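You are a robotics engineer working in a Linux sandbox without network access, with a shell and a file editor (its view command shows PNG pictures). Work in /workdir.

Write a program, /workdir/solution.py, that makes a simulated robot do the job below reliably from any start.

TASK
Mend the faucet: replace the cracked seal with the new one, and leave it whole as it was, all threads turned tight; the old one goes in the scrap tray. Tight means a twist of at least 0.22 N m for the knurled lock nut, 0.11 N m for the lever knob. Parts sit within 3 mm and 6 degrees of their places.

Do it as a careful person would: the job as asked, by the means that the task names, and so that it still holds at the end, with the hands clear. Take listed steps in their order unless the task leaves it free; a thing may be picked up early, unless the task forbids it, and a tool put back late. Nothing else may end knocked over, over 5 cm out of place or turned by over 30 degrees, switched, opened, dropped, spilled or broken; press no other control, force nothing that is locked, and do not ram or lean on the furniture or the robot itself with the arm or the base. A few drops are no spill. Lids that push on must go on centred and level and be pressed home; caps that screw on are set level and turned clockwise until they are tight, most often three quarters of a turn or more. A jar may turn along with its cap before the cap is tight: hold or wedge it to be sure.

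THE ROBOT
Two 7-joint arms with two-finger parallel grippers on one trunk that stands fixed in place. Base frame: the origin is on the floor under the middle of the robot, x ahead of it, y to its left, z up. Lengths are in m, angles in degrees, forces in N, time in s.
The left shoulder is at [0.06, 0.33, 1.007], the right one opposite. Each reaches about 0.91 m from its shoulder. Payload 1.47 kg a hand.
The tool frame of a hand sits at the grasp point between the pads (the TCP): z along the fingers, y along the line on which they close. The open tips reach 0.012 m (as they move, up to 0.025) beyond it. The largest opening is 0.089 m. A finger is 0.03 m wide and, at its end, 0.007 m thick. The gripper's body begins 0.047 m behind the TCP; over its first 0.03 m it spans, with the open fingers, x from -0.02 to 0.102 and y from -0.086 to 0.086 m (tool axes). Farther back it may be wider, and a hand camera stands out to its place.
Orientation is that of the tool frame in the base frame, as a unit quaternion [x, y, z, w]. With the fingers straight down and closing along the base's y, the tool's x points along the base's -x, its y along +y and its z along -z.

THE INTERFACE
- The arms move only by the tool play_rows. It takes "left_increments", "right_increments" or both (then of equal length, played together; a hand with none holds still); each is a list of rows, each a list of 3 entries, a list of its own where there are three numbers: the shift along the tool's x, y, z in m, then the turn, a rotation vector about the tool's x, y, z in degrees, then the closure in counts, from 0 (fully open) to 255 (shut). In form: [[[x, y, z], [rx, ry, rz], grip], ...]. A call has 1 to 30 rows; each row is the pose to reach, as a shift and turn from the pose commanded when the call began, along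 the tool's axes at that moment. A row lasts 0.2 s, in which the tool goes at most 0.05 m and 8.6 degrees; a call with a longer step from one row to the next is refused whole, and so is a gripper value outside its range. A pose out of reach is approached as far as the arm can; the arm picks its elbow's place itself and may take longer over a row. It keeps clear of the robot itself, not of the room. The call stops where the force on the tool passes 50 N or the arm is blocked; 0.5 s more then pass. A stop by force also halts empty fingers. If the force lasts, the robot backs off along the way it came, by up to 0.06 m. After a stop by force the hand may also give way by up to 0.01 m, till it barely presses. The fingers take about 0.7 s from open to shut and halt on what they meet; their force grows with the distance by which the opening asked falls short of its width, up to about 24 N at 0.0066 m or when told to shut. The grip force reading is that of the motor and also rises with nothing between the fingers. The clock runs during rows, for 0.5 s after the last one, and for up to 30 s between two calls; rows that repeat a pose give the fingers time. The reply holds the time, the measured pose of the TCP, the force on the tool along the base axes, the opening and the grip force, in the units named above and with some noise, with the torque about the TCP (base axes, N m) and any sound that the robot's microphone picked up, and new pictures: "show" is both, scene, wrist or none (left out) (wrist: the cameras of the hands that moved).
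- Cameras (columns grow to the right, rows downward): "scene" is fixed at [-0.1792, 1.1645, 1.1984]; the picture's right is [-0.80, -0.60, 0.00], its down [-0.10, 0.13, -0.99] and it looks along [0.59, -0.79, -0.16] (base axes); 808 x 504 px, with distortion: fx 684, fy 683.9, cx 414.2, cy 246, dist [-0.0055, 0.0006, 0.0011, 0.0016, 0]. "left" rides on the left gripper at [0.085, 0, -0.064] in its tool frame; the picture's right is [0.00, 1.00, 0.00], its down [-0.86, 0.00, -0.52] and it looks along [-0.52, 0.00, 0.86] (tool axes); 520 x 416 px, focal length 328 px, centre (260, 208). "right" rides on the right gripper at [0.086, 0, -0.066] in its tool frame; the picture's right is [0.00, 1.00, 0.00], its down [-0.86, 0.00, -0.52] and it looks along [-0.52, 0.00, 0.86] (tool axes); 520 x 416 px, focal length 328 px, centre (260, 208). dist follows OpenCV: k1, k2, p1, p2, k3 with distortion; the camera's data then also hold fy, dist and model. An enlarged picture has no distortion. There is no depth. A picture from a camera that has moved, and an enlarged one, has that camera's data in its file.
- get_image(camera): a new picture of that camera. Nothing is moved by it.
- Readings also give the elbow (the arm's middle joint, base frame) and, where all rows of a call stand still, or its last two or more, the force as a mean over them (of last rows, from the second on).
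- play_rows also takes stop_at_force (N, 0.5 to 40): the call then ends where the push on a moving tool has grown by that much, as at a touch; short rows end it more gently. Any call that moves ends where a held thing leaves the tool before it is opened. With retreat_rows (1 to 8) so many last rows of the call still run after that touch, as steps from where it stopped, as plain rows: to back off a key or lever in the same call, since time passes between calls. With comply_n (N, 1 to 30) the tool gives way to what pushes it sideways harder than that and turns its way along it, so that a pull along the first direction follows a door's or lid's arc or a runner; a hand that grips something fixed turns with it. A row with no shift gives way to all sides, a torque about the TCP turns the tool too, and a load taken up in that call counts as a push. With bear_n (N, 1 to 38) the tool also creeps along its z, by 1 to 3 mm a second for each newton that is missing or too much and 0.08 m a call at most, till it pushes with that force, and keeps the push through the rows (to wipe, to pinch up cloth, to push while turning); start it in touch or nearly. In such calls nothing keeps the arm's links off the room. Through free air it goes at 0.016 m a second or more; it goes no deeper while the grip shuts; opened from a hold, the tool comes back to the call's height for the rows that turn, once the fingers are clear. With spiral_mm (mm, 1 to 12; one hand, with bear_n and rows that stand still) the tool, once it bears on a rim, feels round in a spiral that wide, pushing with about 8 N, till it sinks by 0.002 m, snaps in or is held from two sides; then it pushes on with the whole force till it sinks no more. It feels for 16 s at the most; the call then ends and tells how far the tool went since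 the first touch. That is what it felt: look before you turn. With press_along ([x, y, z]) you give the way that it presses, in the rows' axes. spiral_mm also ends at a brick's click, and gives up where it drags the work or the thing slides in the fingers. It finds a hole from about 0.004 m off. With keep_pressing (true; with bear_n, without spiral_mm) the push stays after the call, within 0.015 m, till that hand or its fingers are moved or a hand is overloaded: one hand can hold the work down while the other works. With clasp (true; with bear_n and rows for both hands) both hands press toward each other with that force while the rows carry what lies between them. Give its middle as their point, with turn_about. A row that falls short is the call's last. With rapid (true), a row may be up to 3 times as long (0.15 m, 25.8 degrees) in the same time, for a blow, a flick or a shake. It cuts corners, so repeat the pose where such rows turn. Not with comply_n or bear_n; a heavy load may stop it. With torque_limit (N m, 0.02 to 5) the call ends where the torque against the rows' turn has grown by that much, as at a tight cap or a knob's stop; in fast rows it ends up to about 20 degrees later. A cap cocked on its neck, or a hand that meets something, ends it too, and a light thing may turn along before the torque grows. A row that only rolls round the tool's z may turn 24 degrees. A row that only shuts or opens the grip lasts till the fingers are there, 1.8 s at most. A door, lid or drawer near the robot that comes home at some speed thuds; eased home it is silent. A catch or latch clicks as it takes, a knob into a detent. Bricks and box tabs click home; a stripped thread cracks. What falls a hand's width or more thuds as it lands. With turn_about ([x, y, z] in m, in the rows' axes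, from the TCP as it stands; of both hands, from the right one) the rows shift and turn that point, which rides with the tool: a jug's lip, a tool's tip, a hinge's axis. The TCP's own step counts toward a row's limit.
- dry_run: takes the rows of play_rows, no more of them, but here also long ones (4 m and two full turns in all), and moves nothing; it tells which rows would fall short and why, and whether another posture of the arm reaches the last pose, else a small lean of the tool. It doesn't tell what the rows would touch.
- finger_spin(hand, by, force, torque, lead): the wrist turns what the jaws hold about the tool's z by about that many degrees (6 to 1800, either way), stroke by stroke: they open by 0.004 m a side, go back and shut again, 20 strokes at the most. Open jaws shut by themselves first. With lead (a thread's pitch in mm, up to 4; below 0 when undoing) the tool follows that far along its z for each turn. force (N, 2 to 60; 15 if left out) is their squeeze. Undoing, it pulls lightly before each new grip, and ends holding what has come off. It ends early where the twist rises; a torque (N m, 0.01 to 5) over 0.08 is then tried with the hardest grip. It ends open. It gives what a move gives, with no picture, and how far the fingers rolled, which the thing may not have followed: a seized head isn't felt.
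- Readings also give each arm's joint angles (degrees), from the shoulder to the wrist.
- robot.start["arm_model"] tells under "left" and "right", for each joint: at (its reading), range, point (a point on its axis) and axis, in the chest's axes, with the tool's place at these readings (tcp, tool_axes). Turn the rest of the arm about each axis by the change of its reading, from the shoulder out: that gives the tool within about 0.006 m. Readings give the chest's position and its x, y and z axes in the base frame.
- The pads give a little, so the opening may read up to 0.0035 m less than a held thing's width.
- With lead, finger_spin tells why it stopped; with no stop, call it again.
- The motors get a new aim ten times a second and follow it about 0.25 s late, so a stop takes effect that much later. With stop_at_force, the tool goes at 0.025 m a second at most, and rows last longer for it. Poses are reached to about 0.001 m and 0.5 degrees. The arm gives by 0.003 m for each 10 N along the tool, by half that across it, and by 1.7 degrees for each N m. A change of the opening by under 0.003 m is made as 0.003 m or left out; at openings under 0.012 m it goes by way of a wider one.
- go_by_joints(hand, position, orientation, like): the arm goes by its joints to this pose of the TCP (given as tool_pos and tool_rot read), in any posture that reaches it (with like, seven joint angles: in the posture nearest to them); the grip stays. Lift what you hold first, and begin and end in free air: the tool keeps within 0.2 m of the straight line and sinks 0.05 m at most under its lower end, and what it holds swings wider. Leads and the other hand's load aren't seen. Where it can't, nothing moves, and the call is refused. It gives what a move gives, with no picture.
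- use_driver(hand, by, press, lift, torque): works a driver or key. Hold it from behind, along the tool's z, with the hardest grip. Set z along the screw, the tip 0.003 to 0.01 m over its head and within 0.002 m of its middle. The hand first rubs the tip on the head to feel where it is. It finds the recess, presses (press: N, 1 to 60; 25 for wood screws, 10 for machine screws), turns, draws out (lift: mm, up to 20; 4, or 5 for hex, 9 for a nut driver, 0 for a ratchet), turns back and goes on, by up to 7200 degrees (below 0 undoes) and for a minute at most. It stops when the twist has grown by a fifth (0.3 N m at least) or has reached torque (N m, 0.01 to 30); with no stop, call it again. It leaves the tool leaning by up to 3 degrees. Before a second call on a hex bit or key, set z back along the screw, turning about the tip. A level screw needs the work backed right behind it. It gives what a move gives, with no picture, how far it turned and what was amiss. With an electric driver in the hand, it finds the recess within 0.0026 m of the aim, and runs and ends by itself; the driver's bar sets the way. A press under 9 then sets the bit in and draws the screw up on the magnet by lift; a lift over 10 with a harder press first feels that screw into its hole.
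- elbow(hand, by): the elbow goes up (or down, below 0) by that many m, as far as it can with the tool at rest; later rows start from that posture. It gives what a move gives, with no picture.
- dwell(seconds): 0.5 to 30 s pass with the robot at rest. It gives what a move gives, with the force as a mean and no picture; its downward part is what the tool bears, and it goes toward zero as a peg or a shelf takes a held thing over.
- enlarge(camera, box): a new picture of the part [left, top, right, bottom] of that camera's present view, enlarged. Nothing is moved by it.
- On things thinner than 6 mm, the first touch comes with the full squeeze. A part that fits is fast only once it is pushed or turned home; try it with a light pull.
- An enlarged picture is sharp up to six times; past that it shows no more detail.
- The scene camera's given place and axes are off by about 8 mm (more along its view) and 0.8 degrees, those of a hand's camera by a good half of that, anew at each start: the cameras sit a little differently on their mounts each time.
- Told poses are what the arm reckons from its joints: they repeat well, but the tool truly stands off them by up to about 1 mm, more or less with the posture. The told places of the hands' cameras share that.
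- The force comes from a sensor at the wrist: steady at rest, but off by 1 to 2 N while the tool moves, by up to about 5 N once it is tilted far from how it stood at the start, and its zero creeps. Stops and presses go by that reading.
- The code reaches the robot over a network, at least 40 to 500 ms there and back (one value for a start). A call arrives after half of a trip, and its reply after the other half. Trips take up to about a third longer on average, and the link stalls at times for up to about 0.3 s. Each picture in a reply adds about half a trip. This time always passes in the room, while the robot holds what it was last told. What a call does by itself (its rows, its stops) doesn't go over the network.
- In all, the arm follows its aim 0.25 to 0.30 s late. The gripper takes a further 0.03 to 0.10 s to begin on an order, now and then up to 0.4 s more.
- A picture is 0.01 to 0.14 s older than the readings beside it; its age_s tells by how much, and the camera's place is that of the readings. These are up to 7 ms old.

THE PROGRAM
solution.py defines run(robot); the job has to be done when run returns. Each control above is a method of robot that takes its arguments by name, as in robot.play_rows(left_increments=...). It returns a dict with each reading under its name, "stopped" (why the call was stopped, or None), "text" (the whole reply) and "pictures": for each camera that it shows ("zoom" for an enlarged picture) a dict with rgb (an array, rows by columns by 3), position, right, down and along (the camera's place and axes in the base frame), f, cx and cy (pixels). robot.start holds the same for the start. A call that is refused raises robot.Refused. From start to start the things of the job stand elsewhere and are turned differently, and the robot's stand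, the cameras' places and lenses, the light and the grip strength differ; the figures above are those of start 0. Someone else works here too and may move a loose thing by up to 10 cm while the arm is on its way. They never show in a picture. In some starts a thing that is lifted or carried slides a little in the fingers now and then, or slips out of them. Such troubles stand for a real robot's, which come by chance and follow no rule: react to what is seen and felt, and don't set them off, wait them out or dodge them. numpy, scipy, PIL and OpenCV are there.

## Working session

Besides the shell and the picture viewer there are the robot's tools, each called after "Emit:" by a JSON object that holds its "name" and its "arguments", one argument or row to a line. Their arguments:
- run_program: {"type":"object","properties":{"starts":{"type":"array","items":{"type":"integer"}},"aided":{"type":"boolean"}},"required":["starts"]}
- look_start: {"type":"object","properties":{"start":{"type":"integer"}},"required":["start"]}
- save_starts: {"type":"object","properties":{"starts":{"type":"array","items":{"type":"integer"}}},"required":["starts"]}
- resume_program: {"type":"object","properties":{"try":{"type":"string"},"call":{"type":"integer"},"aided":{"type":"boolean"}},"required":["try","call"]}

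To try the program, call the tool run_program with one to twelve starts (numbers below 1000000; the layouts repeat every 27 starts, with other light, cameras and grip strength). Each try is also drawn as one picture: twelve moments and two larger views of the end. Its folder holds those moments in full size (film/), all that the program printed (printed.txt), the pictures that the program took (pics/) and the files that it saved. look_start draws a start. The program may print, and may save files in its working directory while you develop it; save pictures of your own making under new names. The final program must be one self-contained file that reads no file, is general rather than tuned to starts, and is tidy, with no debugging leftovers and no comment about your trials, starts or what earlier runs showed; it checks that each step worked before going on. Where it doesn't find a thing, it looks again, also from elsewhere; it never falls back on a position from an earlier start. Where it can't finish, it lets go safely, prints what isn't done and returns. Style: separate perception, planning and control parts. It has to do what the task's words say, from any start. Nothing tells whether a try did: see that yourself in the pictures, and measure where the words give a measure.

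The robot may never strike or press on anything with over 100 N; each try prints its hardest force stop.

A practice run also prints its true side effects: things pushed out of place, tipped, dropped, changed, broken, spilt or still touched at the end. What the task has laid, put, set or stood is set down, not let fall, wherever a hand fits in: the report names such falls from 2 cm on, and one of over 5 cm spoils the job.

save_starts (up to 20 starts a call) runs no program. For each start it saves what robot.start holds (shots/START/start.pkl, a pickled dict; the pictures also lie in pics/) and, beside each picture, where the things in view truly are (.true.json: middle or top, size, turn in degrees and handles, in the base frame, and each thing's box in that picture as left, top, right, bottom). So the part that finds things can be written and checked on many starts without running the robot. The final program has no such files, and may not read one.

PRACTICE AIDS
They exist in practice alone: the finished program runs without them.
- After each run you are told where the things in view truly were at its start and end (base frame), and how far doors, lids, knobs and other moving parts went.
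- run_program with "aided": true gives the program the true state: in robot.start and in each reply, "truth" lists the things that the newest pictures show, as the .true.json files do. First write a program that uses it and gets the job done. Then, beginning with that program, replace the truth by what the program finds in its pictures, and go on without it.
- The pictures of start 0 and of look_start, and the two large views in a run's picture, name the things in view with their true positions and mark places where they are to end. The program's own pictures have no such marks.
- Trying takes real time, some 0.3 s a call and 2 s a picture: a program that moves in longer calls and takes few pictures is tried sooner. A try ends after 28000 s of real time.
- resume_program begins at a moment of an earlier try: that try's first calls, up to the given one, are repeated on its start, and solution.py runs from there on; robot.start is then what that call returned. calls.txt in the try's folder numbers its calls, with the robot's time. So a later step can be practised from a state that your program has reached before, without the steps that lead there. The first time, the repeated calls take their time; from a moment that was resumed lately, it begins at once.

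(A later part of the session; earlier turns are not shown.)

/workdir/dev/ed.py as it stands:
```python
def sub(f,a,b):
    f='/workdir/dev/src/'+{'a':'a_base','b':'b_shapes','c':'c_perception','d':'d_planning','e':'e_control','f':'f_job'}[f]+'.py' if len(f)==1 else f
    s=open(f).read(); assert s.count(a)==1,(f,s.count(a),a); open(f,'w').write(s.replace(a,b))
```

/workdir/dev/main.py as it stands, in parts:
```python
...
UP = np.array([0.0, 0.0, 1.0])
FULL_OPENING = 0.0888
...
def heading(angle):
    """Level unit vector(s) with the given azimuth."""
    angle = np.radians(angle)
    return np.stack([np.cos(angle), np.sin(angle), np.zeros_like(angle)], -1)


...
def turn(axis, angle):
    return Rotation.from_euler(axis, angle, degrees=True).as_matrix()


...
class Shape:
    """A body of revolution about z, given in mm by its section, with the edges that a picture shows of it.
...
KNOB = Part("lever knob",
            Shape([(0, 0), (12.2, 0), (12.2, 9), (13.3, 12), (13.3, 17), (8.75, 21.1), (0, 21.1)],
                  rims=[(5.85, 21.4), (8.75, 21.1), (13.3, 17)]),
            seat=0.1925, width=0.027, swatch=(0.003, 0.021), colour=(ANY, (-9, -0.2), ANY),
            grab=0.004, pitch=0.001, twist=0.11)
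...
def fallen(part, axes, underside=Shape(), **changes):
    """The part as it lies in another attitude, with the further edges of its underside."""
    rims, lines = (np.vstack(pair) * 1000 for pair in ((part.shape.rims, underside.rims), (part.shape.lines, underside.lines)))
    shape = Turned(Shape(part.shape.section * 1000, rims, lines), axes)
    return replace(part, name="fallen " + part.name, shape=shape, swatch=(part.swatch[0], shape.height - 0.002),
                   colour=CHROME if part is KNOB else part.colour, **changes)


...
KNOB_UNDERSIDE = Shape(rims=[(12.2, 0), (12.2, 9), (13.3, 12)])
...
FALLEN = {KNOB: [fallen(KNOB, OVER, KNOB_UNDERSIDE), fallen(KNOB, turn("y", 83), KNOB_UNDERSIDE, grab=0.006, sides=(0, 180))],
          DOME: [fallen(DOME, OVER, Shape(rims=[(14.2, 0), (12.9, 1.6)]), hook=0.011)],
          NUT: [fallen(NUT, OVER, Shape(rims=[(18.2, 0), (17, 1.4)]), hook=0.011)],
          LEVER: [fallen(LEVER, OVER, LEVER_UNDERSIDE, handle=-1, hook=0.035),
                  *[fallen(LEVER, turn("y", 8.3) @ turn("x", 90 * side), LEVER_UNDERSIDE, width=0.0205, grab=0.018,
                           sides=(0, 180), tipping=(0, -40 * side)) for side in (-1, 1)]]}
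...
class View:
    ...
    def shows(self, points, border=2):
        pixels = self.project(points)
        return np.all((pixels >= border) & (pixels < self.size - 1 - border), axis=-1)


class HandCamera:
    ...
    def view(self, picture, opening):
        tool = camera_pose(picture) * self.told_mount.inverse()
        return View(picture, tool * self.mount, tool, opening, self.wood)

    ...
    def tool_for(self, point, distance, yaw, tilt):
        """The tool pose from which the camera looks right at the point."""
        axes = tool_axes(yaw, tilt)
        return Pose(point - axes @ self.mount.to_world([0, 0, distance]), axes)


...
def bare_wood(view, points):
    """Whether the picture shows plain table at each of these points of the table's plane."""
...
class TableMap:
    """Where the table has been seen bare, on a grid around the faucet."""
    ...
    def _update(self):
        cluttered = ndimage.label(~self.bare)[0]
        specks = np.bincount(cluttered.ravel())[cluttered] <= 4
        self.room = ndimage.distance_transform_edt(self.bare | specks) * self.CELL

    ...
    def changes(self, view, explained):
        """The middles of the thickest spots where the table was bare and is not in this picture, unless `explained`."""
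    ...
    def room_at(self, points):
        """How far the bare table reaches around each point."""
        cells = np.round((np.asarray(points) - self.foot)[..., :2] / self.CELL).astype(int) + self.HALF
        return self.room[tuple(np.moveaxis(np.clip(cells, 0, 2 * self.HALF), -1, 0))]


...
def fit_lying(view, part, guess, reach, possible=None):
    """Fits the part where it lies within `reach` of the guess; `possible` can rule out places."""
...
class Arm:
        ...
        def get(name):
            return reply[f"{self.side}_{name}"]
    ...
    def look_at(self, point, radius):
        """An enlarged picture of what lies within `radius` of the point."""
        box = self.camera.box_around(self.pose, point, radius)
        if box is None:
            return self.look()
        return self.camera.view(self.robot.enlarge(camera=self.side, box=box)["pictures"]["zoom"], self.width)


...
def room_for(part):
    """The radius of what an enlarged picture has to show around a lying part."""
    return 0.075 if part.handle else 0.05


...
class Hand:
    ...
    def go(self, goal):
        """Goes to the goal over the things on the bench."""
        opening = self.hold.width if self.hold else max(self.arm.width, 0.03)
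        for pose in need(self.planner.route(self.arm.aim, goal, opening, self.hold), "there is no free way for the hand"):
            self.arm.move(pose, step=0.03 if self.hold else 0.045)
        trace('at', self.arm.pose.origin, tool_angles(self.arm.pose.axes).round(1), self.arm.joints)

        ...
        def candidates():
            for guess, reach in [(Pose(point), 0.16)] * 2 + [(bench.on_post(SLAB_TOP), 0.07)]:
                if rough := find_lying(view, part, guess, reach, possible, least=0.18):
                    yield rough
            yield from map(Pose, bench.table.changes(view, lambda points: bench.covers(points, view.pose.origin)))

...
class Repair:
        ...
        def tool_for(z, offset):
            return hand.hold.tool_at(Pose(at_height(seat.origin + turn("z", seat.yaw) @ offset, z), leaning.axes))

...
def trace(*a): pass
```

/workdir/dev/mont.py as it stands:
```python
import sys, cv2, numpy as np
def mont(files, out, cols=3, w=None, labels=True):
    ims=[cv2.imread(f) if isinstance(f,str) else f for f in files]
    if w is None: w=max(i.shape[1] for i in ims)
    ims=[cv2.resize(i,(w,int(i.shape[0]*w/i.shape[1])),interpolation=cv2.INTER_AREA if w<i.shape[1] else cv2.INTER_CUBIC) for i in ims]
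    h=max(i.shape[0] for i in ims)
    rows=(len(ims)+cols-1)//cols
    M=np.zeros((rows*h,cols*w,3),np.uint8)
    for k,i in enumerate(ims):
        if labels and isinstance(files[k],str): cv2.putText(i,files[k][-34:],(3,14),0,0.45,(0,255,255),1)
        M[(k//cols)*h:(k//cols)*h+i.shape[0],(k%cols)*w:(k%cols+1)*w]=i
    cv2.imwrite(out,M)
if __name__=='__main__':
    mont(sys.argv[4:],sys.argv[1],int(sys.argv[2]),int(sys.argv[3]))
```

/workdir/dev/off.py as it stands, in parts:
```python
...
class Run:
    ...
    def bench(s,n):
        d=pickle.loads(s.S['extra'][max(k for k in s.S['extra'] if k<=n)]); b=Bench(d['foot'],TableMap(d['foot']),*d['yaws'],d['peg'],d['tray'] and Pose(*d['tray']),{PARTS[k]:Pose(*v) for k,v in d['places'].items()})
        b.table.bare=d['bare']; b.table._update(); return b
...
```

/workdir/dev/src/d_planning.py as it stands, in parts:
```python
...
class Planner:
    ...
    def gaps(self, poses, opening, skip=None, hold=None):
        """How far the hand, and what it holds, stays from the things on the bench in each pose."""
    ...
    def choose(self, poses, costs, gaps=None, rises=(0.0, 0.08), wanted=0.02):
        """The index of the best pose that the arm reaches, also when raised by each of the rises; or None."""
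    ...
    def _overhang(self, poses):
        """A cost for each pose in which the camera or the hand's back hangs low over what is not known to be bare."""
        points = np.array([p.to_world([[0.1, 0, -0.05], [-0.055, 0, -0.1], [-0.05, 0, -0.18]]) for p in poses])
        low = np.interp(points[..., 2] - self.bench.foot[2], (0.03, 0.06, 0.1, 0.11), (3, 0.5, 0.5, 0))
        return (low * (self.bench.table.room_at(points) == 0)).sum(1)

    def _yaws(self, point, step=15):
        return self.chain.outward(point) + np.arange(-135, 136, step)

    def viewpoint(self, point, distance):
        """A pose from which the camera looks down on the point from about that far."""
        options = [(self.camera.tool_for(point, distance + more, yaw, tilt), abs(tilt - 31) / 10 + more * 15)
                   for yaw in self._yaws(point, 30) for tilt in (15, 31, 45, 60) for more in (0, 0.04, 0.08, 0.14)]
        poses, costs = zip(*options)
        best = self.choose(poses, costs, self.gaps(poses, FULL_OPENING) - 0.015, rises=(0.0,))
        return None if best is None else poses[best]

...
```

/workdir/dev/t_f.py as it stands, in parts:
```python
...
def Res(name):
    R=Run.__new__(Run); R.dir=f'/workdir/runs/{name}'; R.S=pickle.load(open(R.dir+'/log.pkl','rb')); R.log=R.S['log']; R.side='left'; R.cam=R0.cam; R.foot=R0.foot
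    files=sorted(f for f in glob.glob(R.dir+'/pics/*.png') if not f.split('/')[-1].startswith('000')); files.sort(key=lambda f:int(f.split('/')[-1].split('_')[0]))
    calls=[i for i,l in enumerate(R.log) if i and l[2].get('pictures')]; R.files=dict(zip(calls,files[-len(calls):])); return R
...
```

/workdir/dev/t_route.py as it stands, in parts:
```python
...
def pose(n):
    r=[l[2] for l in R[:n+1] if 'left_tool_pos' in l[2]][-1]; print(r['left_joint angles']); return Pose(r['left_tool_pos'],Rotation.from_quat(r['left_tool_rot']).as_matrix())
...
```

```bash
cd /workdir/dev; sed -n 481,960p src/f_job.py
```

```text
        hand, bench = self.hand, self.bench
        for _ in range(6):
            held = bench.is_at_post(near) and self.lift_off(part)
            if not held and (pose := hand.find(part, near)):
                if pose.origin[2] < bench.foot[2] + 0.01 and not bench.is_in_tray(pose.origin):
                    return
                held = hand.take(part)
            if held and hand.set_down():
                return
            if not held and part not in bench.places and bench.is_at_post(near):
                break
            near = hand.left_at.origin if held else bench.foot
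        raise Failure(f"the {part.name} has been lost")

    # ---- the spout

    def grip_spout(self, guess):
        """Takes the spout by its tube where it stands on the post or the peg."""
        arm, hand = self.arm, self.hand
        bodies = [(POST, Pose(self.bench.foot))]
        for _ in range(3):
            arm.jaws(0.045)
            hand.go((guess * SPOUT_HELD.inverse()).shifted(UP * 0.07))
            fit = fit_yaw(arm.look(), TUBE, guess, 25, bodies)
            trace('spout', fit.pose, fit.score)
            if fit.score < 0.2:
                raise Failure("the spout is not to be seen where it was left")
            guess = fit.pose
            grasp = guess * SPOUT_HELD.inverse()
            arm.move(grasp.shifted(UP * 0.04))
            if not arm.feel(grasp, 5, 0.004) and hand.close_on(SPOUT, guess):
                hand.hold.pose = SPOUT_HELD
                return
        raise Failure("the spout cannot be gripped")

    def remeasure_spout(self, reach=0.006, swing=6):
        """Updates how the spout sits in the jaws; it swings between the pads at the lightest knock."""
        hand = self.hand
        if hand.has_dropped():
            raise Slipped("the spout has slipped out of the fingers")
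        fit = hand.measure(reach, swing)
        if fit.score < 0.3:
            fit = max(fit, hand.measure(0.03, 15), key=lambda one: one.score)
        if fit.score < 0.2:
            raise Failure("it cannot be made out how the spout sits in the fingers")
        hand.hold.pose = fit.pose

    def top_over(self, seat):
        """The height at which the post or the peg ends."""
        return self.bench.foot[2] + (POST_TOP if self.bench.is_at_post(seat.origin) else PEG_TOP)

    def lift_spout(self, seat):
        """Draws the held spout off the post or the peg."""
        arm, hand, top = self.arm, self.hand, self.top_over(seat)
        for _ in range(5):
            self.remeasure_spout()
            pose = arm.aim * hand.hold.pose
            if pose.origin[2] > top + 0.008:
                return
            level = upright(pose.origin, pose.yaw)
            if pose.lean > 2.5:
                arm.feel(hand.hold.tool_at(level), 6, 0.002)
            arm.feel_along(UP * (top + 0.016 - pose.origin[2]), 12, 0.004)
        raise Failure("the spout does not come off")

    def enter_spout(self, seat):
        """Carries the held spout over the post or the peg, and lowers it until its bore is on the close fit there."""
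        arm, hand = self.arm, self.hand
        entry = self.bench.foot[2] + (SHOULDER - 0.001 if self.bench.is_at_post(seat.origin) else PEG_TOP - 0.002)
        leaning = seat.nudged(swivel(0.5 * np.cross(heading(seat.yaw), UP)))

        def tool_for(z, offset):
            return hand.hold.tool_at(Pose(at_height(seat.origin + turn("z", seat.yaw) @ offset, z), leaning.axes))

        hand.go(hand.hold.tool_at(Pose(at_height(seat.origin, self.top_over(seat) + 0.02), seat.axes)))
        for offset in search_pattern(0.0007) * 2:
            for _ in range(5):
                self.remeasure_spout()
                z = (arm.pose * hand.hold.pose).origin[2]
                if z < entry + 0.008:
                    break
                arm.move(tool_for(z, offset))
                arm.feel(tool_for(entry + 0.004, offset), 3, 0.004)
            arm.move(tool_for(entry + 0.003, offset))
            arm.feel(tool_for(entry - 0.012, offset), 3.5, 0.001)
            z = (arm.pose * hand.hold.pose).origin[2]
            trace('enter spout', z - entry, offset * 1000, arm.force)
            if z < entry - 0.006 or hand.has_dropped():
                return
            arm.rise_to(arm.aim.origin[2] + entry + 0.004 - z)
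        raise Failure("the spout does not go on")

    def seat_spout(self, seat):
        """Pushes the entered spout down; where it sticks, eases the side load and lifts its tube a little."""
        arm, hand = self.arm, self.hand
        arm.rest()
        free = arm.force
        for _ in range(6):
            hub = arm.aim * hand.hold.pose
            arm.feel_along(UP * (seat.origin[2] - 0.002 - hub.origin[2]), 7, 0.0025)
            hub = arm.pose * hand.hold.pose
            trace('seat spout', hub.origin[2] - seat.origin[2], arm.force - free)
            if hub.origin[2] < seat.origin[2] + 0.002 or hand.has_dropped():
                return
            ease = 0.00025 * (arm.force - free) * [1, 1, 0] + UP * 0.001
            tube_up = swivel(0.7 * np.cross(heading(seat.yaw), UP), hub.to_world([0, 0, 0.02]) - arm.aim.origin)
            arm.play([arm.aim.nudged(tube_up).shifted(ease)] * 2)

    def spout_height(self, seat):
        """How far over its seat the spout with its top seal is seen from over its tube, or None."""
        above = seat * SPOUT_HELD.inverse()
        self.hand.go(Pose(at_height(above.origin, max(above.origin[2] + 0.07, self.arm.aim.origin[2])), above.axes))
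        view = self.arm.look_at(seat.origin + UP * 0.075, 0.06)
        bodies = [(POST, Pose(self.bench.foot))]
        fit = fit_shape(view, SPOUT.shape, seat.shifted(UP * 0.034), [slide(UP * 0.038), *level_slides(0.001)], bodies,
                        accept=lambda pose: has_colour(view, SPOUT, pose, bodies))
        trace('spout height', (fit.pose.origin - seat.origin) * 1000, fit.score)
        return fit.pose.origin[2] - seat.origin[2] if fit.score > 0.2 else None

    def settle_top_seal(self):
        """Where the top seal has caught on the post's shoulder, centres it from two sides so that it slides down."""
        arm, bench = self.arm, self.bench
        for side in (45, -45, 45, -45):
            yaw = self.outward + wrap(bench.spout_yaw + side - self.outward, 180)
            height = self.height_on_post(TOP_SEAL, yaw)
            if height is not None and height < 0.004:
                return
            arm.jaws(0.066)
            arm.feel(grip_pose(GLIDE, bench.seat(GLIDE).origin, yaw), 4, 0.005)
            arm.jaws(0)
            arm.jaws(0.066)
        self.over_post()

    def move_spout(self, source, target):
        """Moves the spout from one seat to the other; it is taken again where it slides back or sticks."""
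        arm, hand, bench = self.arm, self.hand, self.bench
        seat, height = source, 0.0
        for _ in range(7):
            self.grip_spout(seat.shifted(UP * height))
            with suppress(Slipped):
                if seat is source:
                    self.lift_spout(source)
                    self.enter_spout(target)
                self.seat_spout(target)
            hand.release(0.045)
            seat = bench.places[SPOUT] = min(source, target, key=lambda one: span(one.origin, hand.left_at.origin))
            arm.rise_to(arm.aim.origin[2] + 0.05)
            height = self.spout_height(seat)
            if (height is None or height > 0.004) and bench.is_at_post(seat.origin):
                self.settle_top_seal()
                height = self.spout_height(seat)
            if need(height, "the spout with its top seal is not to be seen") < 0.004 and seat is target:
                return
        raise Failure("the spout does not go down to its seat")

    def park_spout(self):
        arm, bench = self.arm, self.bench
        seat = need(self.planner.peg_pose(), "the spout cannot be set on its peg")
        for rise in (0.07, 0.12, 0.17):
            self.hand.go((seat * SPOUT_HELD.inverse()).shifted(UP * rise))
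            fit = fit_shape(arm.look_at(bench.peg + UP * 0.05, 0.055), PEG, upright(bench.peg, bench.yaw),
                            level_slides(0.02), contrast=0.06)
            trace('peg', fit.pose, fit.score)
            if fit.score > 0.2:
                bench.peg = fit.pose.origin
                self.move_spout(bench.seat(SPOUT), upright(bench.peg + UP * PEG_FOOT, seat.yaw))
                return
        raise Failure("the peg is not to be seen")

    def return_spout(self):
        seat = self.bench.on_post(SPOUT.seat, self.bench.spout_yaw + DRAG)
        self.hand.go((seat * SPOUT_HELD.inverse()).shifted(UP * 0.095))
        self.move_spout(self.bench.places[SPOUT], upright(self.sight_post() + UP * SPOUT.seat, seat.yaw))
        self.settle_top_seal()

    def spout_error(self):
        """By how much the spout is turned from how it was found."""
        bench = self.bench
        self.stand_back()
        fit = fit_yaw(self.arm.look(), TUBE, bench.seat(SPOUT), 40)
        trace('spout yaw', fit.pose.yaw, fit.score)
        if fit.score < 0.2:
            raise Failure("the spout is not to be seen")
        return wrap(fit.pose.yaw - bench.spout_yaw)

    def swivel_spout(self, wanted):
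        """Swivels the loose spout until it is turned by `wanted` from how it was found."""
        arm, bench = self.arm, self.bench
        held = tool_pose(tube_point(0.11), 180, 22).inverse()
        for _ in range(3):
            error = self.spout_error()
            if abs(error - wanted) < 1:
                return
            grasps = [bench.on_post(SPOUT.seat, bench.spout_yaw + angle) * held.inverse()
                      for angle in np.linspace(error, wanted, 3 + int(abs(error - wanted)))]
            arm.jaws(0.045)
            self.hand.go(grasps[0].shifted(UP * 0.04))
            if not arm.feel(grasps[0], 5, 0.004):
                arm.jaws(0)
                arm.play(grasps[1:], stop_at_force=8)
            arm.jaws(0.045)
            arm.rise_to(arm.aim.origin[2] + 0.07)

    # ---- the seals

    def steep_approach(self, yaw):
        """Brings the steeply tilted, open hand over the post. Returns where the post stands for it."""
        above = grip_pose(OLD_SEAL, self.bench.foot + UP * 0.2, yaw, STEEP).shifted(UP * 0.03)
        self.hand.go(tool_pose(above.origin, yaw, 30))
        self.arm.move(above)
        self.arm.move(above.shifted(-UP * 0.07))
        return self.sight_post()

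    def cock_on_shoulder(self, push):
        """Lets the held ring, which is around the thread, hang aslant on the post's shoulder."""
        arm = self.arm
        arm.feel_along(push * 0.007, 2.5, 0.001)
        trace('side', arm.pose.origin, arm.stop_reason[:20])
        arm.feel_along(-UP * 0.012, 2, 0.001)
        trace('shoulder', arm.pose.origin, arm.stop_reason[:20])
        self.hand.release(0.062)

    def lift_old_seal(self, yaw):
        """Lifts the cracked seal off the post, with a new grip on the way. Returns whether the jaws got hold of it."""
        arm, hand, forward = self.arm, self.hand, heading(yaw)
        arm.jaws(0.062)
        foot = self.steep_approach(yaw)
        seat = Pose(foot + UP * OLD_SEAL.seat)
        grasp = grip_pose(OLD_SEAL, seat.origin, yaw, STEEP, lift=-0.002)
        arm.move(grasp.shifted(UP * 0.02))
        arm.feel(grasp, 4, 0.002)
        trace('at old seal', (arm.pose.origin - grasp.origin) * 1000, arm.joints)
        if hand.close_on(OLD_SEAL, seat):
            arm.feel_along(UP * 0.081, 10, 0.005)
            self.cock_on_shoulder(-forward)
        else:
            arm.jaws(0.062)
        cocked, axes = foot - 0.0015 * forward + UP * (SHOULDER - 0.003), tool_axes(yaw, 42)
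        arm.feel(Pose(cocked - axes @ [0.003, 0, 0.003], axes), 8, 0.004)
        if not hand.close_on(OLD_SEAL, Pose(cocked)):
            arm.jaws(0.062)
            self.leave_post(yaw)
            return False
        arm.feel_along(0.002 * forward + UP * 0.012, 10, 0.002)
        arm.move(arm.aim.shifted(UP * 0.1), step=0.015)
        trace('old seal up', arm.width)
        hand.hold = Hold(OLD_SEAL, Pose([0.003, 0, 0.016], tool_axes(0, 25).T), max(arm.width, 0.02))
        return True

    def lay_in_tray(self):
        """Lays the held seal in the scrap tray. Returns whether it has stayed in the jaws until then."""
        arm, hand, bench = self.arm, self.hand, self.bench
        for _ in range(5):
            if hand.has_dropped():
                break
            goal = need(self.planner.over_tray(hand.hold), "the scrap tray is out of reach")
            hand.go(goal.shifted(UP * 0.13))
            tray = find_tray(arm.look(), bench.foot[2])
            if tray and span(tray.origin, bench.tray.origin) < 0.008:
                arm.move(goal.shifted(UP * 0.04))
                arm.feel(goal.shifted(-UP * 0.012), 2, 0.003)
                trace('in tray', (arm.pose.origin - goal.origin) * 1000, arm.width)
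                break
            bench.tray = tray or hand.find_tray()
        else:
            raise Failure("the scrap tray does not stay where it is seen")
        laid = not hand.has_dropped()
        hand.release(0.056)
        arm.rise_to(arm.aim.origin[2] + 0.08)
        return laid

    def scrap_old_seal(self):
        arm, hand, bench = self.arm, self.hand, self.bench
        yaw = need(self.planner.steep_yaw(), "the hand cannot get at the cracked seal")
        hand.find_tray()
        for _ in range(6):
            held = hand.take(OLD_SEAL) if OLD_SEAL in bench.places else self.lift_old_seal(yaw)
            laid = held and self.lay_in_tray()
            if laid and find_lying(arm.look_at(bench.tray.origin, 0.07), OLD_SEAL, bench.tray.shifted(UP * TRAY_FLOOR), 0.028):
                return
            pose = hand.find(OLD_SEAL, hand.left_at.origin if held else bench.foot)
            if bench.is_in_tray(pose.origin) if pose else laid:
                return
        raise Failure("the cracked seal cannot be brought to the scrap tray")

    def leave_post(self, yaw):
        """Takes the steeply tilted hand up and away from the post."""
        self.arm.rise_to(self.clear + 0.03)
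        self.arm.move(tool_pose(self.arm.aim.origin + UP * 0.01, yaw, 30))

    def hang_new_seal(self, yaw):
        """Fetches the new seal and hangs it on the post's shoulder, where it can be gripped from the side."""
        if self.hand.fetch(NEW_SEAL, upright(at_height(self.bench.foot, self.clear + 0.004), yaw)):
            self.arm.feel(self.hand.hold.tool_at(self.bench.on_post(SHOULDER + 0.004, yaw)), 3, 0.004)
            trace('new seal at thread', self.arm.pose.origin, self.arm.width, self.arm.stop_reason[:20])
            self.cock_on_shoulder(heading(yaw))
        else:
            self.steep_approach(yaw)

    def lower_new_seal(self, foot, yaw):
        """Takes the seal where it hangs, if it does, and carries it down the post."""
        arm, hand = self.arm, self.hand
        seat = Pose(foot + UP * NEW_SEAL.seat)
        seated = grip_pose(NEW_SEAL, seat.origin, yaw, STEEP, lift=-0.001)
        entry = seated.shifted(UP * (SHOULDER + 0.004 - NEW_SEAL.seat))
        middle, axes = seated.to_local(seat.origin + UP * 0.0045), tool_axes(yaw, 48)
        arm.feel(Pose(foot + 0.0015 * heading(yaw) + UP * (SHOULDER - 0.003) - axes @ middle, axes), 8, 0.004)
        if not hand.close_on(NEW_SEAL, seat):
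            arm.jaws(0.062)
            arm.move(entry.shifted(UP * 0.012))
            return
        arm.feel_along(UP * 0.006, 5, 0.002)
        arm.feel(entry, 6, 0.002)
        arm.rest()
        free = arm.force
        for offset in search_pattern(0.0008, 1):
            arm.feel(entry.shifted(offset), 4, 0.001)
            arm.feel(entry.shifted(offset - UP * 0.016), 9, 0.001)
            trace('new seal in', offset * 1000, (arm.pose.origin - entry.origin) * 1000, arm.force - free)
            if arm.pose.origin[2] < entry.origin[2] - 0.012:
                break
            arm.rise_to(entry.origin[2])
        for _ in range(5):
            arm.play([arm.aim.shifted(0.0003 * (arm.force - free) * [1, 1, 0])] * 2)
            arm.feel_along(UP * (seated.origin[2] - arm.aim.origin[2]), 7, 0.003)
            trace('new seal down', (arm.pose.origin - seated.origin) * 1000, arm.force - free)
            if arm.pose.origin[2] < seated.origin[2] + 0.005:
                break
        hand.release(0.062)
        arm.rise_to(arm.aim.origin[2] + 0.017)

    def press_seal_home(self, foot, yaw):
        """Presses on the seal from above with half open jaws. Returns how far over its seat it is felt."""
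        arm = self.arm
        on_top = grip_pose(NEW_SEAL, foot + UP * NEW_SEAL.seat, yaw, STEEP, lift=NEW_SEAL.shape.height)
        arm.move(Pose(at_height(on_top.origin, arm.aim.origin[2]), on_top.axes))
        arm.jaws(0.044)
        arm.feel(on_top.shifted(-UP * 0.012), 10, 0.003)
        height = arm.pose.origin[2] - on_top.origin[2]
        trace('pressed', height * 1000, arm.force, arm.stop_reason[:20])
        arm.rise_to(arm.aim.origin[2] + 0.006)
        arm.jaws(0.062)
        return height

    def fit_new_seal(self):
        yaw = need(self.planner.steep_yaw(), "the hand cannot get at the seal's seat")
        self.arm.jaws(0.062)
        foot, height = self.steep_approach(yaw), -np.inf
        for _ in range(5):
            if height < 0:
                self.leave_post(yaw)
                self.hang_new_seal(yaw)
            self.lower_new_seal(foot, yaw)
            height = self.press_seal_home(foot, yaw)
            if abs(height) < 0.004:
                self.leave_post(yaw)
                return
        raise Failure("the new seal does not go down to its seat")

    # ---- building up

    def lower_onto_post(self, part, yaw, rest):
        """Lowers the held part until it is `rest` over its seat, feeling round where it catches."""
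        arm, hand = self.arm, self.hand
        seat = self.bench.seat(part).origin
        for offset in search_pattern(0.0007):
            goal = hand.hold.tool_at(upright(seat + offset, yaw))
            arm.move(Pose(at_height(goal.origin, arm.aim.origin[2]), goal.axes))
            arm.feel(goal.shifted(-UP * 0.003), 4, 0.0025)
            if rest + 0.002 < arm.pose.origin[2] - goal.origin[2] < part.catch - 0.002:
                arm.feel_along(-UP * (arm.pose.origin[2] - goal.origin[2] + 0.002), 10, 0.002)
            height = arm.pose.origin[2] - goal.origin[2]
            trace('lowered', part.name, offset * 1000, height * 1000, arm.force)
            if hand.has_dropped():
                return False
            if height < rest + 0.002:
                return True
            arm.rise_to(arm.aim.origin[2] + 0.003)
        return False

    def bears_twist(self, part):
        """Whether the part holds out against well over its twist; the pads may first slide to its flats."""
        arm, hand, seat = self.arm, self.hand, self.bench.seat(part)
        arm.move(grip_pose(part, seat.origin, self.outward + 30))
        arm.rest()
        zero, twists = arm.torque[2], [0.0]
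        if not hand.close_on(part, seat):
            arm.jaws(part.width + 0.013)
            return False
        while len(twists) < 55 and twists[-1] < 1.4 * part.twist:
            arm.roll(0.6)
            moving = arm.torque[2]
            arm.rest()
            twists.append(min(moving, arm.torque[2]) - zero)
        trace('twists', np.round(twists, 2))
        hand.release()
        return twists[-1] >= 1.4 * part.twist

    def screw_down(self, part, height):
        """Screws on the part, which is `height` over its seat. Returns whether it gets tight."""
        arm, seat = self.arm, self.bench.seat(part)
        self.hand.hold = None
        for _ in range(7):
            rolled = arm.spin(720, part.pitch, 1.4 * part.twist)
            tight = bool(arm.stop_reason)
            height = max(0.0, height - rolled / 360 * part.pitch)
            trace('spin', rolled, height * 1000, arm.pose.origin, arm.joints[6], arm.stop_reason)
            arm.jaws(part.width + 0.013)
            arm.roll(wrap(tool_angles(arm.aim.axes)[0] - self.outward) - 30, step=20, free=True)
            arm.move(grip_pose(part, seat.origin + UP * height, self.outward + 30))
            if tight and self.bears_twist(part):
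                return True
        return False

    def fasten(self, part, yaw, height):
        """Lets go of the part on the post, screwing it down if it has a thread. Returns whether it is then in place."""
        if not part.pitch:
            self.hand.release()
        elif not self.screw_down(part, height):
            return False
        self.bench.places[part] = self.bench.seat(part)
        return not self.stands_proud(part, yaw if part is LEVER else self.outward)

    def put_back(self, part):
        arm, hand, bench = self.arm, self.hand, self.bench
        yaw = bench.lever_yaw if part is LEVER else self.outward + 30 * bool(part.pitch)
        for _ in range(5):
            near = bench.foot
            if hand.fetch(part, upright(at_height(bench.foot, self.clear), yaw)):
                if not self.lower_onto_post(part, yaw, TURNS * part.pitch):
                    arm.rise_to(self.clear + 0.03)
                    if hand.set_down():
                        continue
                    near = hand.left_at.origin
                elif self.fasten(part, yaw, TURNS * part.pitch):
                    return
            self.lay_aside(part, near)
        raise Failure(f"the {part.name} does not go on")

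    def reach_for_nut(self, yaw):
        self.arm.jaws(NUT.width + 0.013)
        self.over_post(yaw)
        self.arm.feel(grip_pose(NUT, self.bench.seat(NUT).origin, yaw), 8, 0.004)

    def lock_spout(self):
        """Puts back the lock nut so that it locks the spout turned as it was found."""
        self.swivel_spout(DRAG)
        self.put_back(NUT)
        for _ in range(2):
            if abs(self.spout_error()) < 1.6:
                return
            self.reach_for_nut(self.outward - 90)
            if not self.hand.close_on(NUT, self.bench.seat(NUT)):
                raise Failure("the lock nut cannot be gripped")
            self.arm.roll(-180, NUT.pitch / 2)
            self.hand.release()
            self.over_post()
            self.swivel_spout(DRAG)
            self.reach_for_nut(self.outward)
            if not self.fasten(NUT, self.outward, NUT.pitch / 2):
                raise Failure("the lock nut does not get tight")


def run(robot):
    repair, steps = None, [("all of the repair",)]
    try:
        repair = Repair(*Survey(robot).run())
        steps = repair.steps()
        while steps:
            _, step, *arguments = steps[0]
            trace('=====', steps[0][0])
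            step(*arguments)
            steps.pop(0)
        print("The faucet is mended.")
    except (Failure, robot.Refused) as trouble:
        print(f"Stopped: {trouble}. Not done: " + "; ".join(step[0] for step in steps) + ".")
        if repair:
            with suppress(Failure, robot.Refused):
                repair.hand.let_go()
```

```bash
cd /workdir/dev; cat build.py; echo ------; cat exp.py; echo ------; cat t_j.py; echo ------; cat t_f.py; echo -----; cat t_h.py; echo ----; cat res_state.py | cut -c1-200 | head -40; cat ed.py
```

```text
"""build.py [final] [job file]: concatenates src/*.py into ../solution.py (with the dev harness unless 'final')."""
import sys,glob,re
final='final' in sys.argv
extra=[a for a in sys.argv[1:] if a.endswith('.py')]
txt=''.join(open(f).read() for f in sorted(glob.glob('/workdir/dev/src/*.py')))
open('/workdir/dev/main.py','w').write(txt+'\n\ndef trace(*a): pass\n')
if final:
    txt='\n'.join(l for l in txt.split('\n') if not l.lstrip().startswith('trace(')).rstrip('\n')+'\n'
else:
    txt+='\n'+''.join(open(f).read() for f in extra)+open('/workdir/dev/harness.py').read()
open('/workdir/solution.py','w').write(txt)
compile(txt,'solution.py','exec'); print('lines',txt.count('\n'))
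------

def truth_of(part):
    return ([t for t in _S["log"][-1][2]["truth"] if t["name"]==part.name]+[None])[0]
def shots(hand,part,p):
    arm=hand.arm
    arm.jaws(FULL_OPENING)
    for off in ((0.08,-0.05,0),(0,0,0)):
        hand.go(hand.planner.viewpoint(p+off,0.33)); arm.look(); trace('far shot',part.name)
        t=truth_of(part); p=at_height(t["centre"],p[2]) if t else p
        arm.look_at(p,0.075); trace('far zoom',part.name)
    return p,t
def flip(hand,part,form,pose):
    hand.bench.places.pop(part,None); hand.bench.places[form]=pose
    assert hand.take(form)
    trace('plain',hand.is_plain())
    _feel=hand.arm.feel
    def feel(goal,force,step=0.002):
        if force<30: return _feel(goal,force,step)
        for g in hand.arm.chain.line(hand.arm.aim,goal,(.25,.45,.6,.75,1)):
            s=_feel(g,force,step); trace('sweep',hand.arm.force,hand.arm.width); hand.arm.look()
        return s
    hand.arm.feel=feel
    hand.tip_over(); hand.arm.feel=_feel; hand.arm.look(); hand.set_down(); hand.bench.places.pop(form,None)
    return shots(hand,part,at_height(hand.left_at.origin,hand.bench.foot[2]))
def run(robot):
    repair, steps = restore(robot); hand, arm, bench = repair.hand, repair.arm, repair.bench
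    for part in (DOME,LEVER,KNOB,NUT):
        trace('#########',part.name)
        pose=bench.places[part]
        if part is LEVER: form=replace(part,shape=Turned(part.shape,turn('z',180)),handle=-1,hook=.035,sides=(0,)); pose=upright(pose.origin,pose.yaw+180)
        else: form=replace(part,hook=0 if part is KNOB else .014)
        try:
            if part is LEVER:
                hand.take(part); hand.planner.parking_=hand.planner.parking
                hand.planner.parking=lambda hold,k: upright(pose.origin-[0.03,0.0,0],-75+180)
                hand.set_down(); hand.planner.parking=hand.planner.parking_; pose=bench.places[part]; pose=upright(pose.origin,pose.yaw+180)
            p,t=flip(hand,part,form,pose)
            if part is NUT:
                bench.places[part]=Pose(p)
                repair.put_back(GLIDE); repair.put_back(NUT); repair.stand_back(); arm.look()
            else: trace('FOUND',hand.find(part,p))
        except Failure as e:
            trace('FAILED',e); hand.let_go(); hand.hold=None
------
from t_h import *
def stripes(bands,step=20): return [[r*heading(a)+UP*h for r,h in band] for band in bands for a in range(0,360,step)]
def side(bands,rims,step=20): return fallen(KNOB,turn('y',83),Shape(rims=rims,lines=stripes(bands,step)),grab=.006,sides=(0,180))
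N,H,C=((12.2,1),(12.2,8)),((13.3,12),(13.3,16.5)),((13,17.3),(9,20.9))
r3=[(12.2,0),(12.2,9),(13.3,11.3)]
forms=[FALLEN[KNOB][0],fallen(KNOB,OVER,Shape(rims=[(12.2,0)])),side([N,H,C],r3),side([H,C],r3),side([H,C],r3,12),side([N,H,C],r3,12)]
Q=Run('042_start8')
for RR,n,xy in ((R,185,(.5325,.251)),(R,191,(.5325,.251)),(R,196,(.5325,.251)),(R,288,(.549,.233)),(R,292,(.549,.233)),(R,199,(.468,.068)),(R,206,(.468,.068)),(Q,138,(.517,.151)),(Q,730,(.517,.151)),(Q,641,(.519,.25)),(Q,699,(.678,.406))):
    v=RR.view(n); fits=[fit_lying(v,f,Pose([xy[0]+.004,xy[1]-.003,z]),.018) for f in forms]
    print(n,[(round(f.score,2),*((f.pose.origin[:2]-xy)*1000).round().astype(int),round(f.pose.yaw)) for f in fits])
------
from off import *
R0=Run('042_start27')
def Res(name):
    R=Run.__new__(Run); R.dir=f'/workdir/runs/{name}'; R.S=pickle.load(open(R.dir+'/log.pkl','rb')); R.log=R.S['log']; R.side='left'; R.cam=R0.cam; R.foot=R0.foot
    files=sorted(f for f in glob.glob(R.dir+'/pics/*.png') if not f.split('/')[-1].startswith('000')); files.sort(key=lambda f:int(f.split('/')[-1].split('_')[0]))
    calls=[i for i,l in enumerate(R.log) if i and l[2].get('pictures')]; R.files=dict(zip(calls,files[-len(calls):])); return R
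if __name__=='__main__':
    R=Res('045_start27'); print({k:v.split('/')[-1] for k,v in R.files.items() if k<420})
    mont('m.png',4,400,[R.files[k] for k in (11,55,63,67,185,191,196,198,234,288,292,335)]) if 0 else None
    import os; os.system('python3 mont.py m.png 4 400 '+' '.join(R.files[k] for k in (11,55,63,67,185,191,196,198,234,288,292,335)))
-----
from t_f import *
import time
R=Res('045_start27'); z=R.foot[2]
def ev(R,n,part,xy,tag):
    v=R.view(n); t=time.time(); fits=[fit_lying(v,f,Pose([*xy,R.foot[2]]),.018) for f in (part,*FALLEN[part])]
    ang=np.degrees(np.arccos(unit(v.pose.origin-[*xy,z])[2]))
    b=max(fits,key=lambda f:f.score)
    print(f'{tag:12s} {R.dir[-9:]} {n:4d} slant {ang:3.0f} px/mm {v.scale(np.array([*xy,z]))/1000:.1f}',[round(f.score,2) for f in fits],b.pose.origin[:2].round(3),round(b.pose.yaw),f'{time.time()-t:.1f}s'); return v,fits
if __name__=='__main__':
  for n in (55,63,67,70): ev(R,n,DOME,(.553,-.008),'dome over')
  for n in (278,288,292,335): ev(R,n,NUT,(.52,.288),'nut over')
  for n in (402,407,588): ev(R,n,NUT,(.503,.269),'nut over')
  for n in (185,191,196): ev(R,n,KNOB,(.533,.252),'knob side')
  for n in (288,292): ev(R,n,KNOB,(.549,.233),'knob side')
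  for n in (199,206,210): ev(R,n,LEVER,(.468,.068),'lever over'); 
  for n in (199,206): ev(R,n,KNOB,(.468,.068),'lever as knob'); 
  for name in ('042_start8','042_start11','042_start39','042_start28','042_start30','042_start32'):
    Q=Run(name)
    for l in open(Q.dir+'/trace.txt'):
        m=re.match(r'\[(\d+) \d+s\] lying (.*?) <\[(.*?)\] yaw',l)
        if m and PARTS[m[2]] in FALLEN and 'zoom' in Q.files[int(m[1])] and (name in('042_start8','042_start11') or int(m[1])>480): ev(Q,int(m[1]),PARTS[m[2]],np.array(m[3].split(),float)[:2],m[2][-10:])
----

def restore(robot):
    import pickle,base64,zlib,types
    start,d,grip=pickle.loads(zlib.decompress(base64.b64decode('eJztmgl4FEUWx6chQQigXLKoCAMCRiQsh4KibkWiNBjuQ1mOnZ1kOpmRycwwByEIGtAkoKNyNKui+LkgagDxwA9RcXvkUFcMX0QUZFEDLGd2JV6sAuL2OWd3T/dMZ2bCvP/HF6q7
    for p in start['pictures'].values(): p['rgb']=np.zeros((416,520,3),np.uint8)
    arm=Arm(types.SimpleNamespace(start=start),d['side']); arm.robot=robot; arm.grip=grip
    arm.camera.mount=Pose(*d['mount']); arm.camera.wood=d['wood']
    arm.rest(); arm._resync()
    PARTS={p.name:p for p in (KNOB,LEVER,DOME,NUT,GLIDE,TOP_SEAL,OLD_SEAL,NEW_SEAL,SPOUT)}
    b=Bench(d['foot'],TableMap(d['foot']),*d['yaws'],d['peg'],d['tray'] and Pose(*d['tray']),{PARTS[k]:Pose(*v) for k,v in d['places'].items()})
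    b.table.bare=d['bare']; b.table._update()
    repair=Repair(arm,b); steps=repair.steps()
    return repair,steps[[s[0] for s in steps].index(d['step']):]
def play_steps(steps):
    for name,step,*arguments in steps:
        trace('=====',name); step(*arguments)
def sub(f,a,b):
    f='/workdir/dev/src/'+{'a':'a_base','b':'b_shapes','c':'c_perception','d':'d_planning','e':'e_control','f':'f_job'}[f]+'.py' if len(f)==1 else f
    s=open(f).read(); assert s.count(a)==1,(f,s.count(a),a); open(f,'w').write(s.replace(a,b))
```

```bash
cd /workdir/dev; python3 build.py >/dev/null; timeout 550 python3 t_h.py 2>&1 | cut -c1-150
```

```text
dome over    5_start27   55 slant  20 px/mm 3.4 [0.45, 0.67] [ 0.552 -0.007] 0 0.3s
dome over    5_start27   63 slant  15 px/mm 2.7 [0.45, 0.6] [ 0.553 -0.007] 0 0.2s
dome over    5_start27   67 slant   0 px/mm 2.8 [0.63, 0.64] [ 0.553 -0.007] 0 0.2s
dome over    5_start27   70 slant   0 px/mm 3.5 [0.66, 0.65] [ 0.553 -0.007] 0 0.3s
nut over     5_start27  278 slant  14 px/mm 3.6 [0.5, 0.56] [0.519 0.289] 0 0.4s
nut over     5_start27  288 slant  18 px/mm 2.7 [0.59, 0.62] [0.519 0.289] 0 0.3s
nut over     5_start27  292 slant   3 px/mm 2.8 [0.46, 0.5] [0.519 0.289] 0 0.3s
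nut over     5_start27  335 slant  31 px/mm 4.1 [0.5, 0.61] [0.52  0.289] 0 0.4s
nut over     5_start27  402 slant  30 px/mm 3.5 [0.5, 0.56] [0.503 0.27 ] 0 0.4s
nut over     5_start27  407 slant  31 px/mm 4.1 [0.47, 0.54] [0.503 0.269] 0 0.4s
nut over     5_start27  588 slant  30 px/mm 3.5 [0.5, 0.56] [0.502 0.269] 0 0.4s
knob side    5_start27  185 slant  19 px/mm 3.4 [0.0, 0.32, 0.31] [0.534 0.252] 0 1.6s
knob side    5_start27  191 slant  16 px/mm 2.7 [0.0, 0.22, 0.23] [0.531 0.252] -135 1.6s
knob side    5_start27  196 slant   1 px/mm 2.8 [0.0, 0.26, 0.24] [0.534 0.253] 0 1.6s
knob side    5_start27  288 slant   9 px/mm 2.7 [0.0, 0.23, 0.23] [0.548 0.233] 0 1.7s
knob side    5_start27  292 slant   9 px/mm 2.8 [0.0, 0.24, 0.22] [0.551 0.231] 0 1.7s
lever over   5_start27  199 slant  30 px/mm 3.0 [0.49, 0.59, 0.3, 0.35] [0.467 0.07 ] -78 4.7s
lever over   5_start27  206 slant  31 px/mm 4.0 [0.39, 0.57, 0.21, 0.21] [0.468 0.07 ] -77 6.5s
lever over   5_start27  210 slant  32 px/mm 4.0 [0.34, 0.5, 0.18, 0.18] [0.467 0.07 ] -79 5.6s
lever as knob 5_start27  199 slant  30 px/mm 3.0 [0.14, 0.22, 0.15] [0.473 0.064] 0 1.1s
lever as knob 5_start27  206 slant  31 px/mm 4.0 [0.0, 0.19, 0.16] [0.464 0.063] 0 1.5s
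lever knob   42_start8  138 slant  29 px/mm 3.5 [0.45, 0.21, 0.18] [0.517 0.151] 0 1.4s
ucet lever   42_start8  161 slant  28 px/mm 2.4 [0.54, 0.42, 0.26, 0.28] [0.678 0.406] 8 6.2s
dome cover   42_start8  187 slant   1 px/mm 4.1 [0.72, 0.45] [0.519 0.25 ] 0 0.2s
d lock nut   42_start8  290 slant  29 px/mm 3.5 [0.62, 0.44] [0.582 0.439] 0 0.4s
d lock nut   42_start8  586 slant  28 px/mm 4.1 [0.58, 0.38] [0.582 0.439] 0 0.4s
dome cover   42_start8  641 slant  28 px/mm 4.1 [0.62, 0.36] [0.519 0.25 ] 0 0.3s
dome cover   42_start8  665 slant   1 px/mm 4.2 [0.72, 0.47] [0.52  0.247] 0 0.3s
dome cover   42_start8  670 slant  28 px/mm 4.1 [0.62, 0.37] [0.52  0.248] 0 0.3s
ucet lever   42_start8  699 slant  28 px/mm 2.7 [0.55, 0.44, 0.24, 0.28] [0.678 0.407] 8 6.3s
lever knob   42_start8  730 slant  28 px/mm 4.1 [0.46, 0.21, 0.19] [0.517 0.151] 0 1.5s
lever knob   2_start11  136 slant  29 px/mm 3.5 [0.54, 0.19, 0.0] [0.519 0.186] 0 1.6s
ucet lever   2_start11  161 slant  19 px/mm 2.6 [0.47, 0.61, 0.27, 0.22] [0.773 0.247] 114 6.5s
dome cover   2_start11  183 slant  29 px/mm 3.4 [0.54, 0.35] [0.678 0.459] 0 0.2s
d lock nut   2_start11  287 slant  29 px/mm 3.5 [0.67, 0.45] [0.503 0.283] 0 0.3s
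d lock nut   2_start11  563 slant  29 px/mm 4.0 [0.64, 0.4] [0.503 0.283] 0 0.4s
dome cover   2_start11  617 slant  30 px/mm 4.0 [0.58, 0.33] [0.679 0.459] 0 0.2s
d lock nut   2_start39  554 slant  29 px/mm 4.1 [0.65, 0.42] [0.581 0.39 ] 0 0.4s
dome cover   2_start39  607 slant  29 px/mm 4.0 [0.61, 0.35] [0.518 0.197] 0 0.3s
ucet lever   2_start39  636 slant  29 px/mm 2.7 [0.53, 0.4, 0.24, 0.27] [0.677 0.357] 3 6.3s
ucet lever   2_start39  660 slant   7 px/mm 2.7 [0.58, 0.57, 0.23, 0.28] [0.663 0.318] 48 6.2s
ucet lever   2_start39  665 slant  29 px/mm 2.7 [0.57, 0.43, 0.26, 0.27] [0.663 0.318] 48 6.0s
ucet lever   2_start39  677 slant  29 px/mm 2.7 [0.56, 0.43, 0.24, 0.3] [0.663 0.319] 48 6.0s
ucet lever   2_start39  690 slant  29 px/mm 2.7 [0.57, 0.42, 0.25, 0.28] [0.663 0.318] 48 6.5s
ucet lever   2_start39  702 slant  29 px/mm 2.7 [0.56, 0.43, 0.25, 0.28] [0.663 0.318] 48 6.5s
ucet lever   2_start39  714 slant  29 px/mm 2.7 [0.56, 0.42, 0.23, 0.27] [0.663 0.318] 48 6.4s
ucet lever   2_start39  725 slant  29 px/mm 2.7 [0.56, 0.43, 0.25, 0.28] [0.663 0.318] 48 6.6s
ucet lever   2_start39  741 slant   9 px/mm 2.7 [0.63, 0.41, 0.31, 0.37] [0.663 0.318] 48 6.0s
ucet lever   2_start39  761 slant   9 px/mm 2.4 [0.58, 0.47, 0.32, 0.31] [0.517 0.198] -136 5.8s
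d lock nut   2_start28  524 slant  31 px/mm 4.1 [0.6, 0.41] [0.678 0.409] 0 0.3s
dome cover   2_start28  580 slant  31 px/mm 4.1 [0.6, 0.35] [0.517 0.249] 0 0.2s
ucet lever   2_start28  610 slant  30 px/mm 2.7 [0.53, 0.3, 0.27, 0.24] [0.502 0.056] -47 5.9s
lever knob   2_start28  640 slant  30 px/mm 4.0 [0.47, 0.2, 0.16] [0.518 0.153] 0 1.4s
d lock nut   2_start30  564 slant  29 px/mm 4.0 [0.66, 0.44] [0.637 0.387] 0 0.4s
dome cover   2_start30  619 slant  29 px/mm 4.1 [0.68, 0.41] [0.716 0.324] 0 0.2s
ucet lever   2_start30  671 slant  29 px/mm 2.7 [0.56, 0.43, 0.28, 0.29] [0.46  0.068] -79 6.0s
lever knob   2_start30  723 slant  28 px/mm 4.0 [0.45, 0.22, 0.15] [ 0.541 -0.013] 0 1.6s
d lock nut   2_start32  516 slant  29 px/mm 4.1 [0.63, 0.44] [0.676 0.358] 0 0.4s
dome cover   2_start32  569 slant  29 px/mm 4.1 [0.66, 0.35] [ 0.501 -0.059] 0 0.3s
ucet lever   2_start32  598 slant  29 px/mm 2.7 [0.51, 0.39, 0.25, 0.25] [ 0.598 -0.042] -20 6.5s
lever knob   2_start32  627 slant  29 px/mm 4.1 [0.41, 0.21, 0.17] [0.518 0.038] 0 1.4s
```

```bash
cd /workdir/dev; python3 - <<'EOF'
from ed import sub
sub('b','''KNOB_UNDERSIDE = Shape(rims=[(12.2, 0), (12.2, 9), (13.3, 12)])
''','''KNOB_UNDERSIDE = Shape(rims=[(12.2, 0), (12.2, 9), (13.3, 11.3)])
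KNOB_FLANK = Shape(rims=KNOB_UNDERSIDE.rims * 1000,
                   lines=[[radius * heading(angle) + UP * height for radius, height in band] for angle in range(0, 360, 12)
                          for band in (((12.2, 1), (12.2, 8)), ((13.3, 12), (13.3, 16.5)), ((13, 17.3), (9, 20.9)))])
''')
sub('b','fallen(KNOB, turn("y", 83), KNOB_UNDERSIDE, grab','fallen(KNOB, turn("y", 83), KNOB_FLANK, grab')
sub('c','''def fit_held(view''','''def recognise(view, part, guess, reach, possible):
    """The form of the part, upright or fallen, that fits the picture best near the guess, and its fit."""
    fits = {form: fit_lying(view, form, guess, reach, possible) for form in (part, *FALLEN.get(part, ()))}
    trace('forms', part.name, guess, [round(fit.score, 2) for fit in fits.values()], max(fits.values(), key=lambda f: f.score).pose)
    return max(fits.items(), key=lambda item: item[1].score)


def fit_held(view''')
sub('d','''    def viewpoint(self, point, distance):
        """A pose from which the camera looks down on the point from about that far."""
        options = [(self.camera.tool_for(point, distance + more, yaw, tilt), abs(tilt - 31) / 10 + more * 15)
                   for yaw in self._yaws(point, 30) for tilt in (15, 31, 45, 60) for more in (0, 0.04, 0.08, 0.14)]
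''','''    def viewpoint(self, point, distance, slanted=False):
        """A pose from which the camera looks down on the point from about that far, straight or slanted."""
        tilts = (0, 8, 60, 45) if slanted else (31, 45, 15, 60)
        options = [(self.camera.tool_for(point, distance + more, yaw, tilt), 1.2 * rank + 15 * more)
                   for yaw in self._yaws(point, 30) for rank, tilt in enumerate(tilts) for more in (0, 0.04, 0.08, 0.14)]
''')
sub('d','''        best = self.choose(poses, costs, self.gaps(poses, FULL_OPENING) - 0.015, rises=(0.0,))''','''        best = self.choose(poses, costs + self._overhang(poses), self.gaps(poses, FULL_OPENING) - 0.015, rises=(0.0,))''')
sub('f','''        for rough in candidates():
            near = self.arm.look_at(rough.origin, room_for(part) + 0.01)
            fits = {form: fit_lying(near, form, rough, 0.018, possible) for form in (part, *FALLEN.get(part, ()))}
            trace('forms', part.name, rough, [round(fit.score, 2) for fit in fits.values()], max(fits.values(), key=lambda f: f.score).pose)
            form = max(fits, key=lambda one: fits[one].score)
            if fits[form].score > 0.33:
                bench.places[form] = fits[form].pose
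                return form
            taken.append(rough.origin)
        return None
''','''        arm, far, room = self.arm, self.arm.aim, room_for(part) + 0.01
        for rough in candidates():
            form, fit = recognise(arm.look_at(rough.origin, room), part, rough, 0.018, possible)
            if fit.score > 0.24 and (near := self.planner.viewpoint(fit.pose.origin, 0.19, slanted=True)):
                self.go(near)
                form, fit = recognise(arm.look_at(fit.pose.origin, room), part, fit.pose, 0.008, possible)
                if fit.score > 0.3:
                    bench.places[form] = fit.pose
                    return form
                self.go(far)
            taken.append(rough.origin)
        return None
''')
EOF
python3 build.py; cat > t_k.py <<'EOF'
from t_f import *
R=Res('045_start27')
import zlib,base64,types
src=open('res_state.py').read(); blob=re.search(r"b64decode\('(.*?)'\)",src)[1]
start,d,grip=pickle.loads(zlib.decompress(base64.b64decode(blob)))
T=TableMap(d['foot']); T.bare=d['bare']; T._update()
for n,xy in ((198,(.533,.252)),(195,(.533,.252)),(287,(.549,.233)),(291,(.549,.233))):
    if n not in R.files: print(n,'no'); continue
    v=R.view(n); print(n,R.files[n].split('/')[-1], T.room_at(np.array([*xy,0])), T.changes(v,lambda p: np.zeros(len(p),bool)))
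    odd=(T.room>T.CELL)&v.shows(T.points,3)&~bare_wood(v,T.points)
    c=np.round((np.array(xy)-T.foot[:2])/T.CELL).astype(int)+T.HALF
    print('\n'.join(''.join('#' if o else ('.' if r>T.CELL else ' ') for o,r in zip(odd[i,c[1]-8:c[1]+9],T.room[i,c[1]-8:c[1]+9])) for i in range(c[0]-8,c[0]+9)))
EOF
python3 t_k.py
```

```text
lines 2228
198 553_left.png 0.07610519036176179 [array([0.5015, 0.3525, 0.7407]), array([0.7215, 0.3685, 0.7407]), array([0.7775, 0.2405, 0.7407]), array([0.4615, 0.0725, 0.7407])]
.................
.................
.................
.................
.................
......###........
.....#####.#.....
......#####......
......######.....
.......#####.....
........###......
.................
.................
.................
.................
.................
.................
195 550_left.png 0.07610519036176179 [array([0.5015, 0.3525, 0.7407]), array([0.7255, 0.3645, 0.7407]), array([0.7775, 0.2405, 0.7407]), array([0.4575, 0.1165, 0.7407])]
.................
.................
.................
.................
.................
......###........
.....#####.#.....
......#####......
......######.....
.......#####.....
........###......
..........#......
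.................
.................
.................
.................
.................
287 646_left.png 0.05946427498927403 [array([0.5175, 0.2925, 0.7407]), array([0.7575, 0.3085, 0.7407]), array([0.6815, 0.3565, 0.7407]), array([0.4615, 0.0725, 0.7407])]
................#
................#
................#
.................
.................
......####.#.....
......######.....
......#######....
......######.....
......######.....
......#####......
.................
.................
.................
.................
.................
.................
291 650_left.png 0.05946427498927403 [array([0.5175, 0.2885, 0.7407]), array([0.7615, 0.2565, 0.7407]), array([0.7215, 0.3965, 0.7407]), array([0.4615, 0.1085, 0.7407])]
................#
................#
................#
................#
.................
.................
......#.#........
.....######......
......######.....
......#####......
......#####......
........###......
.................
.................
.................
.................
.................
```

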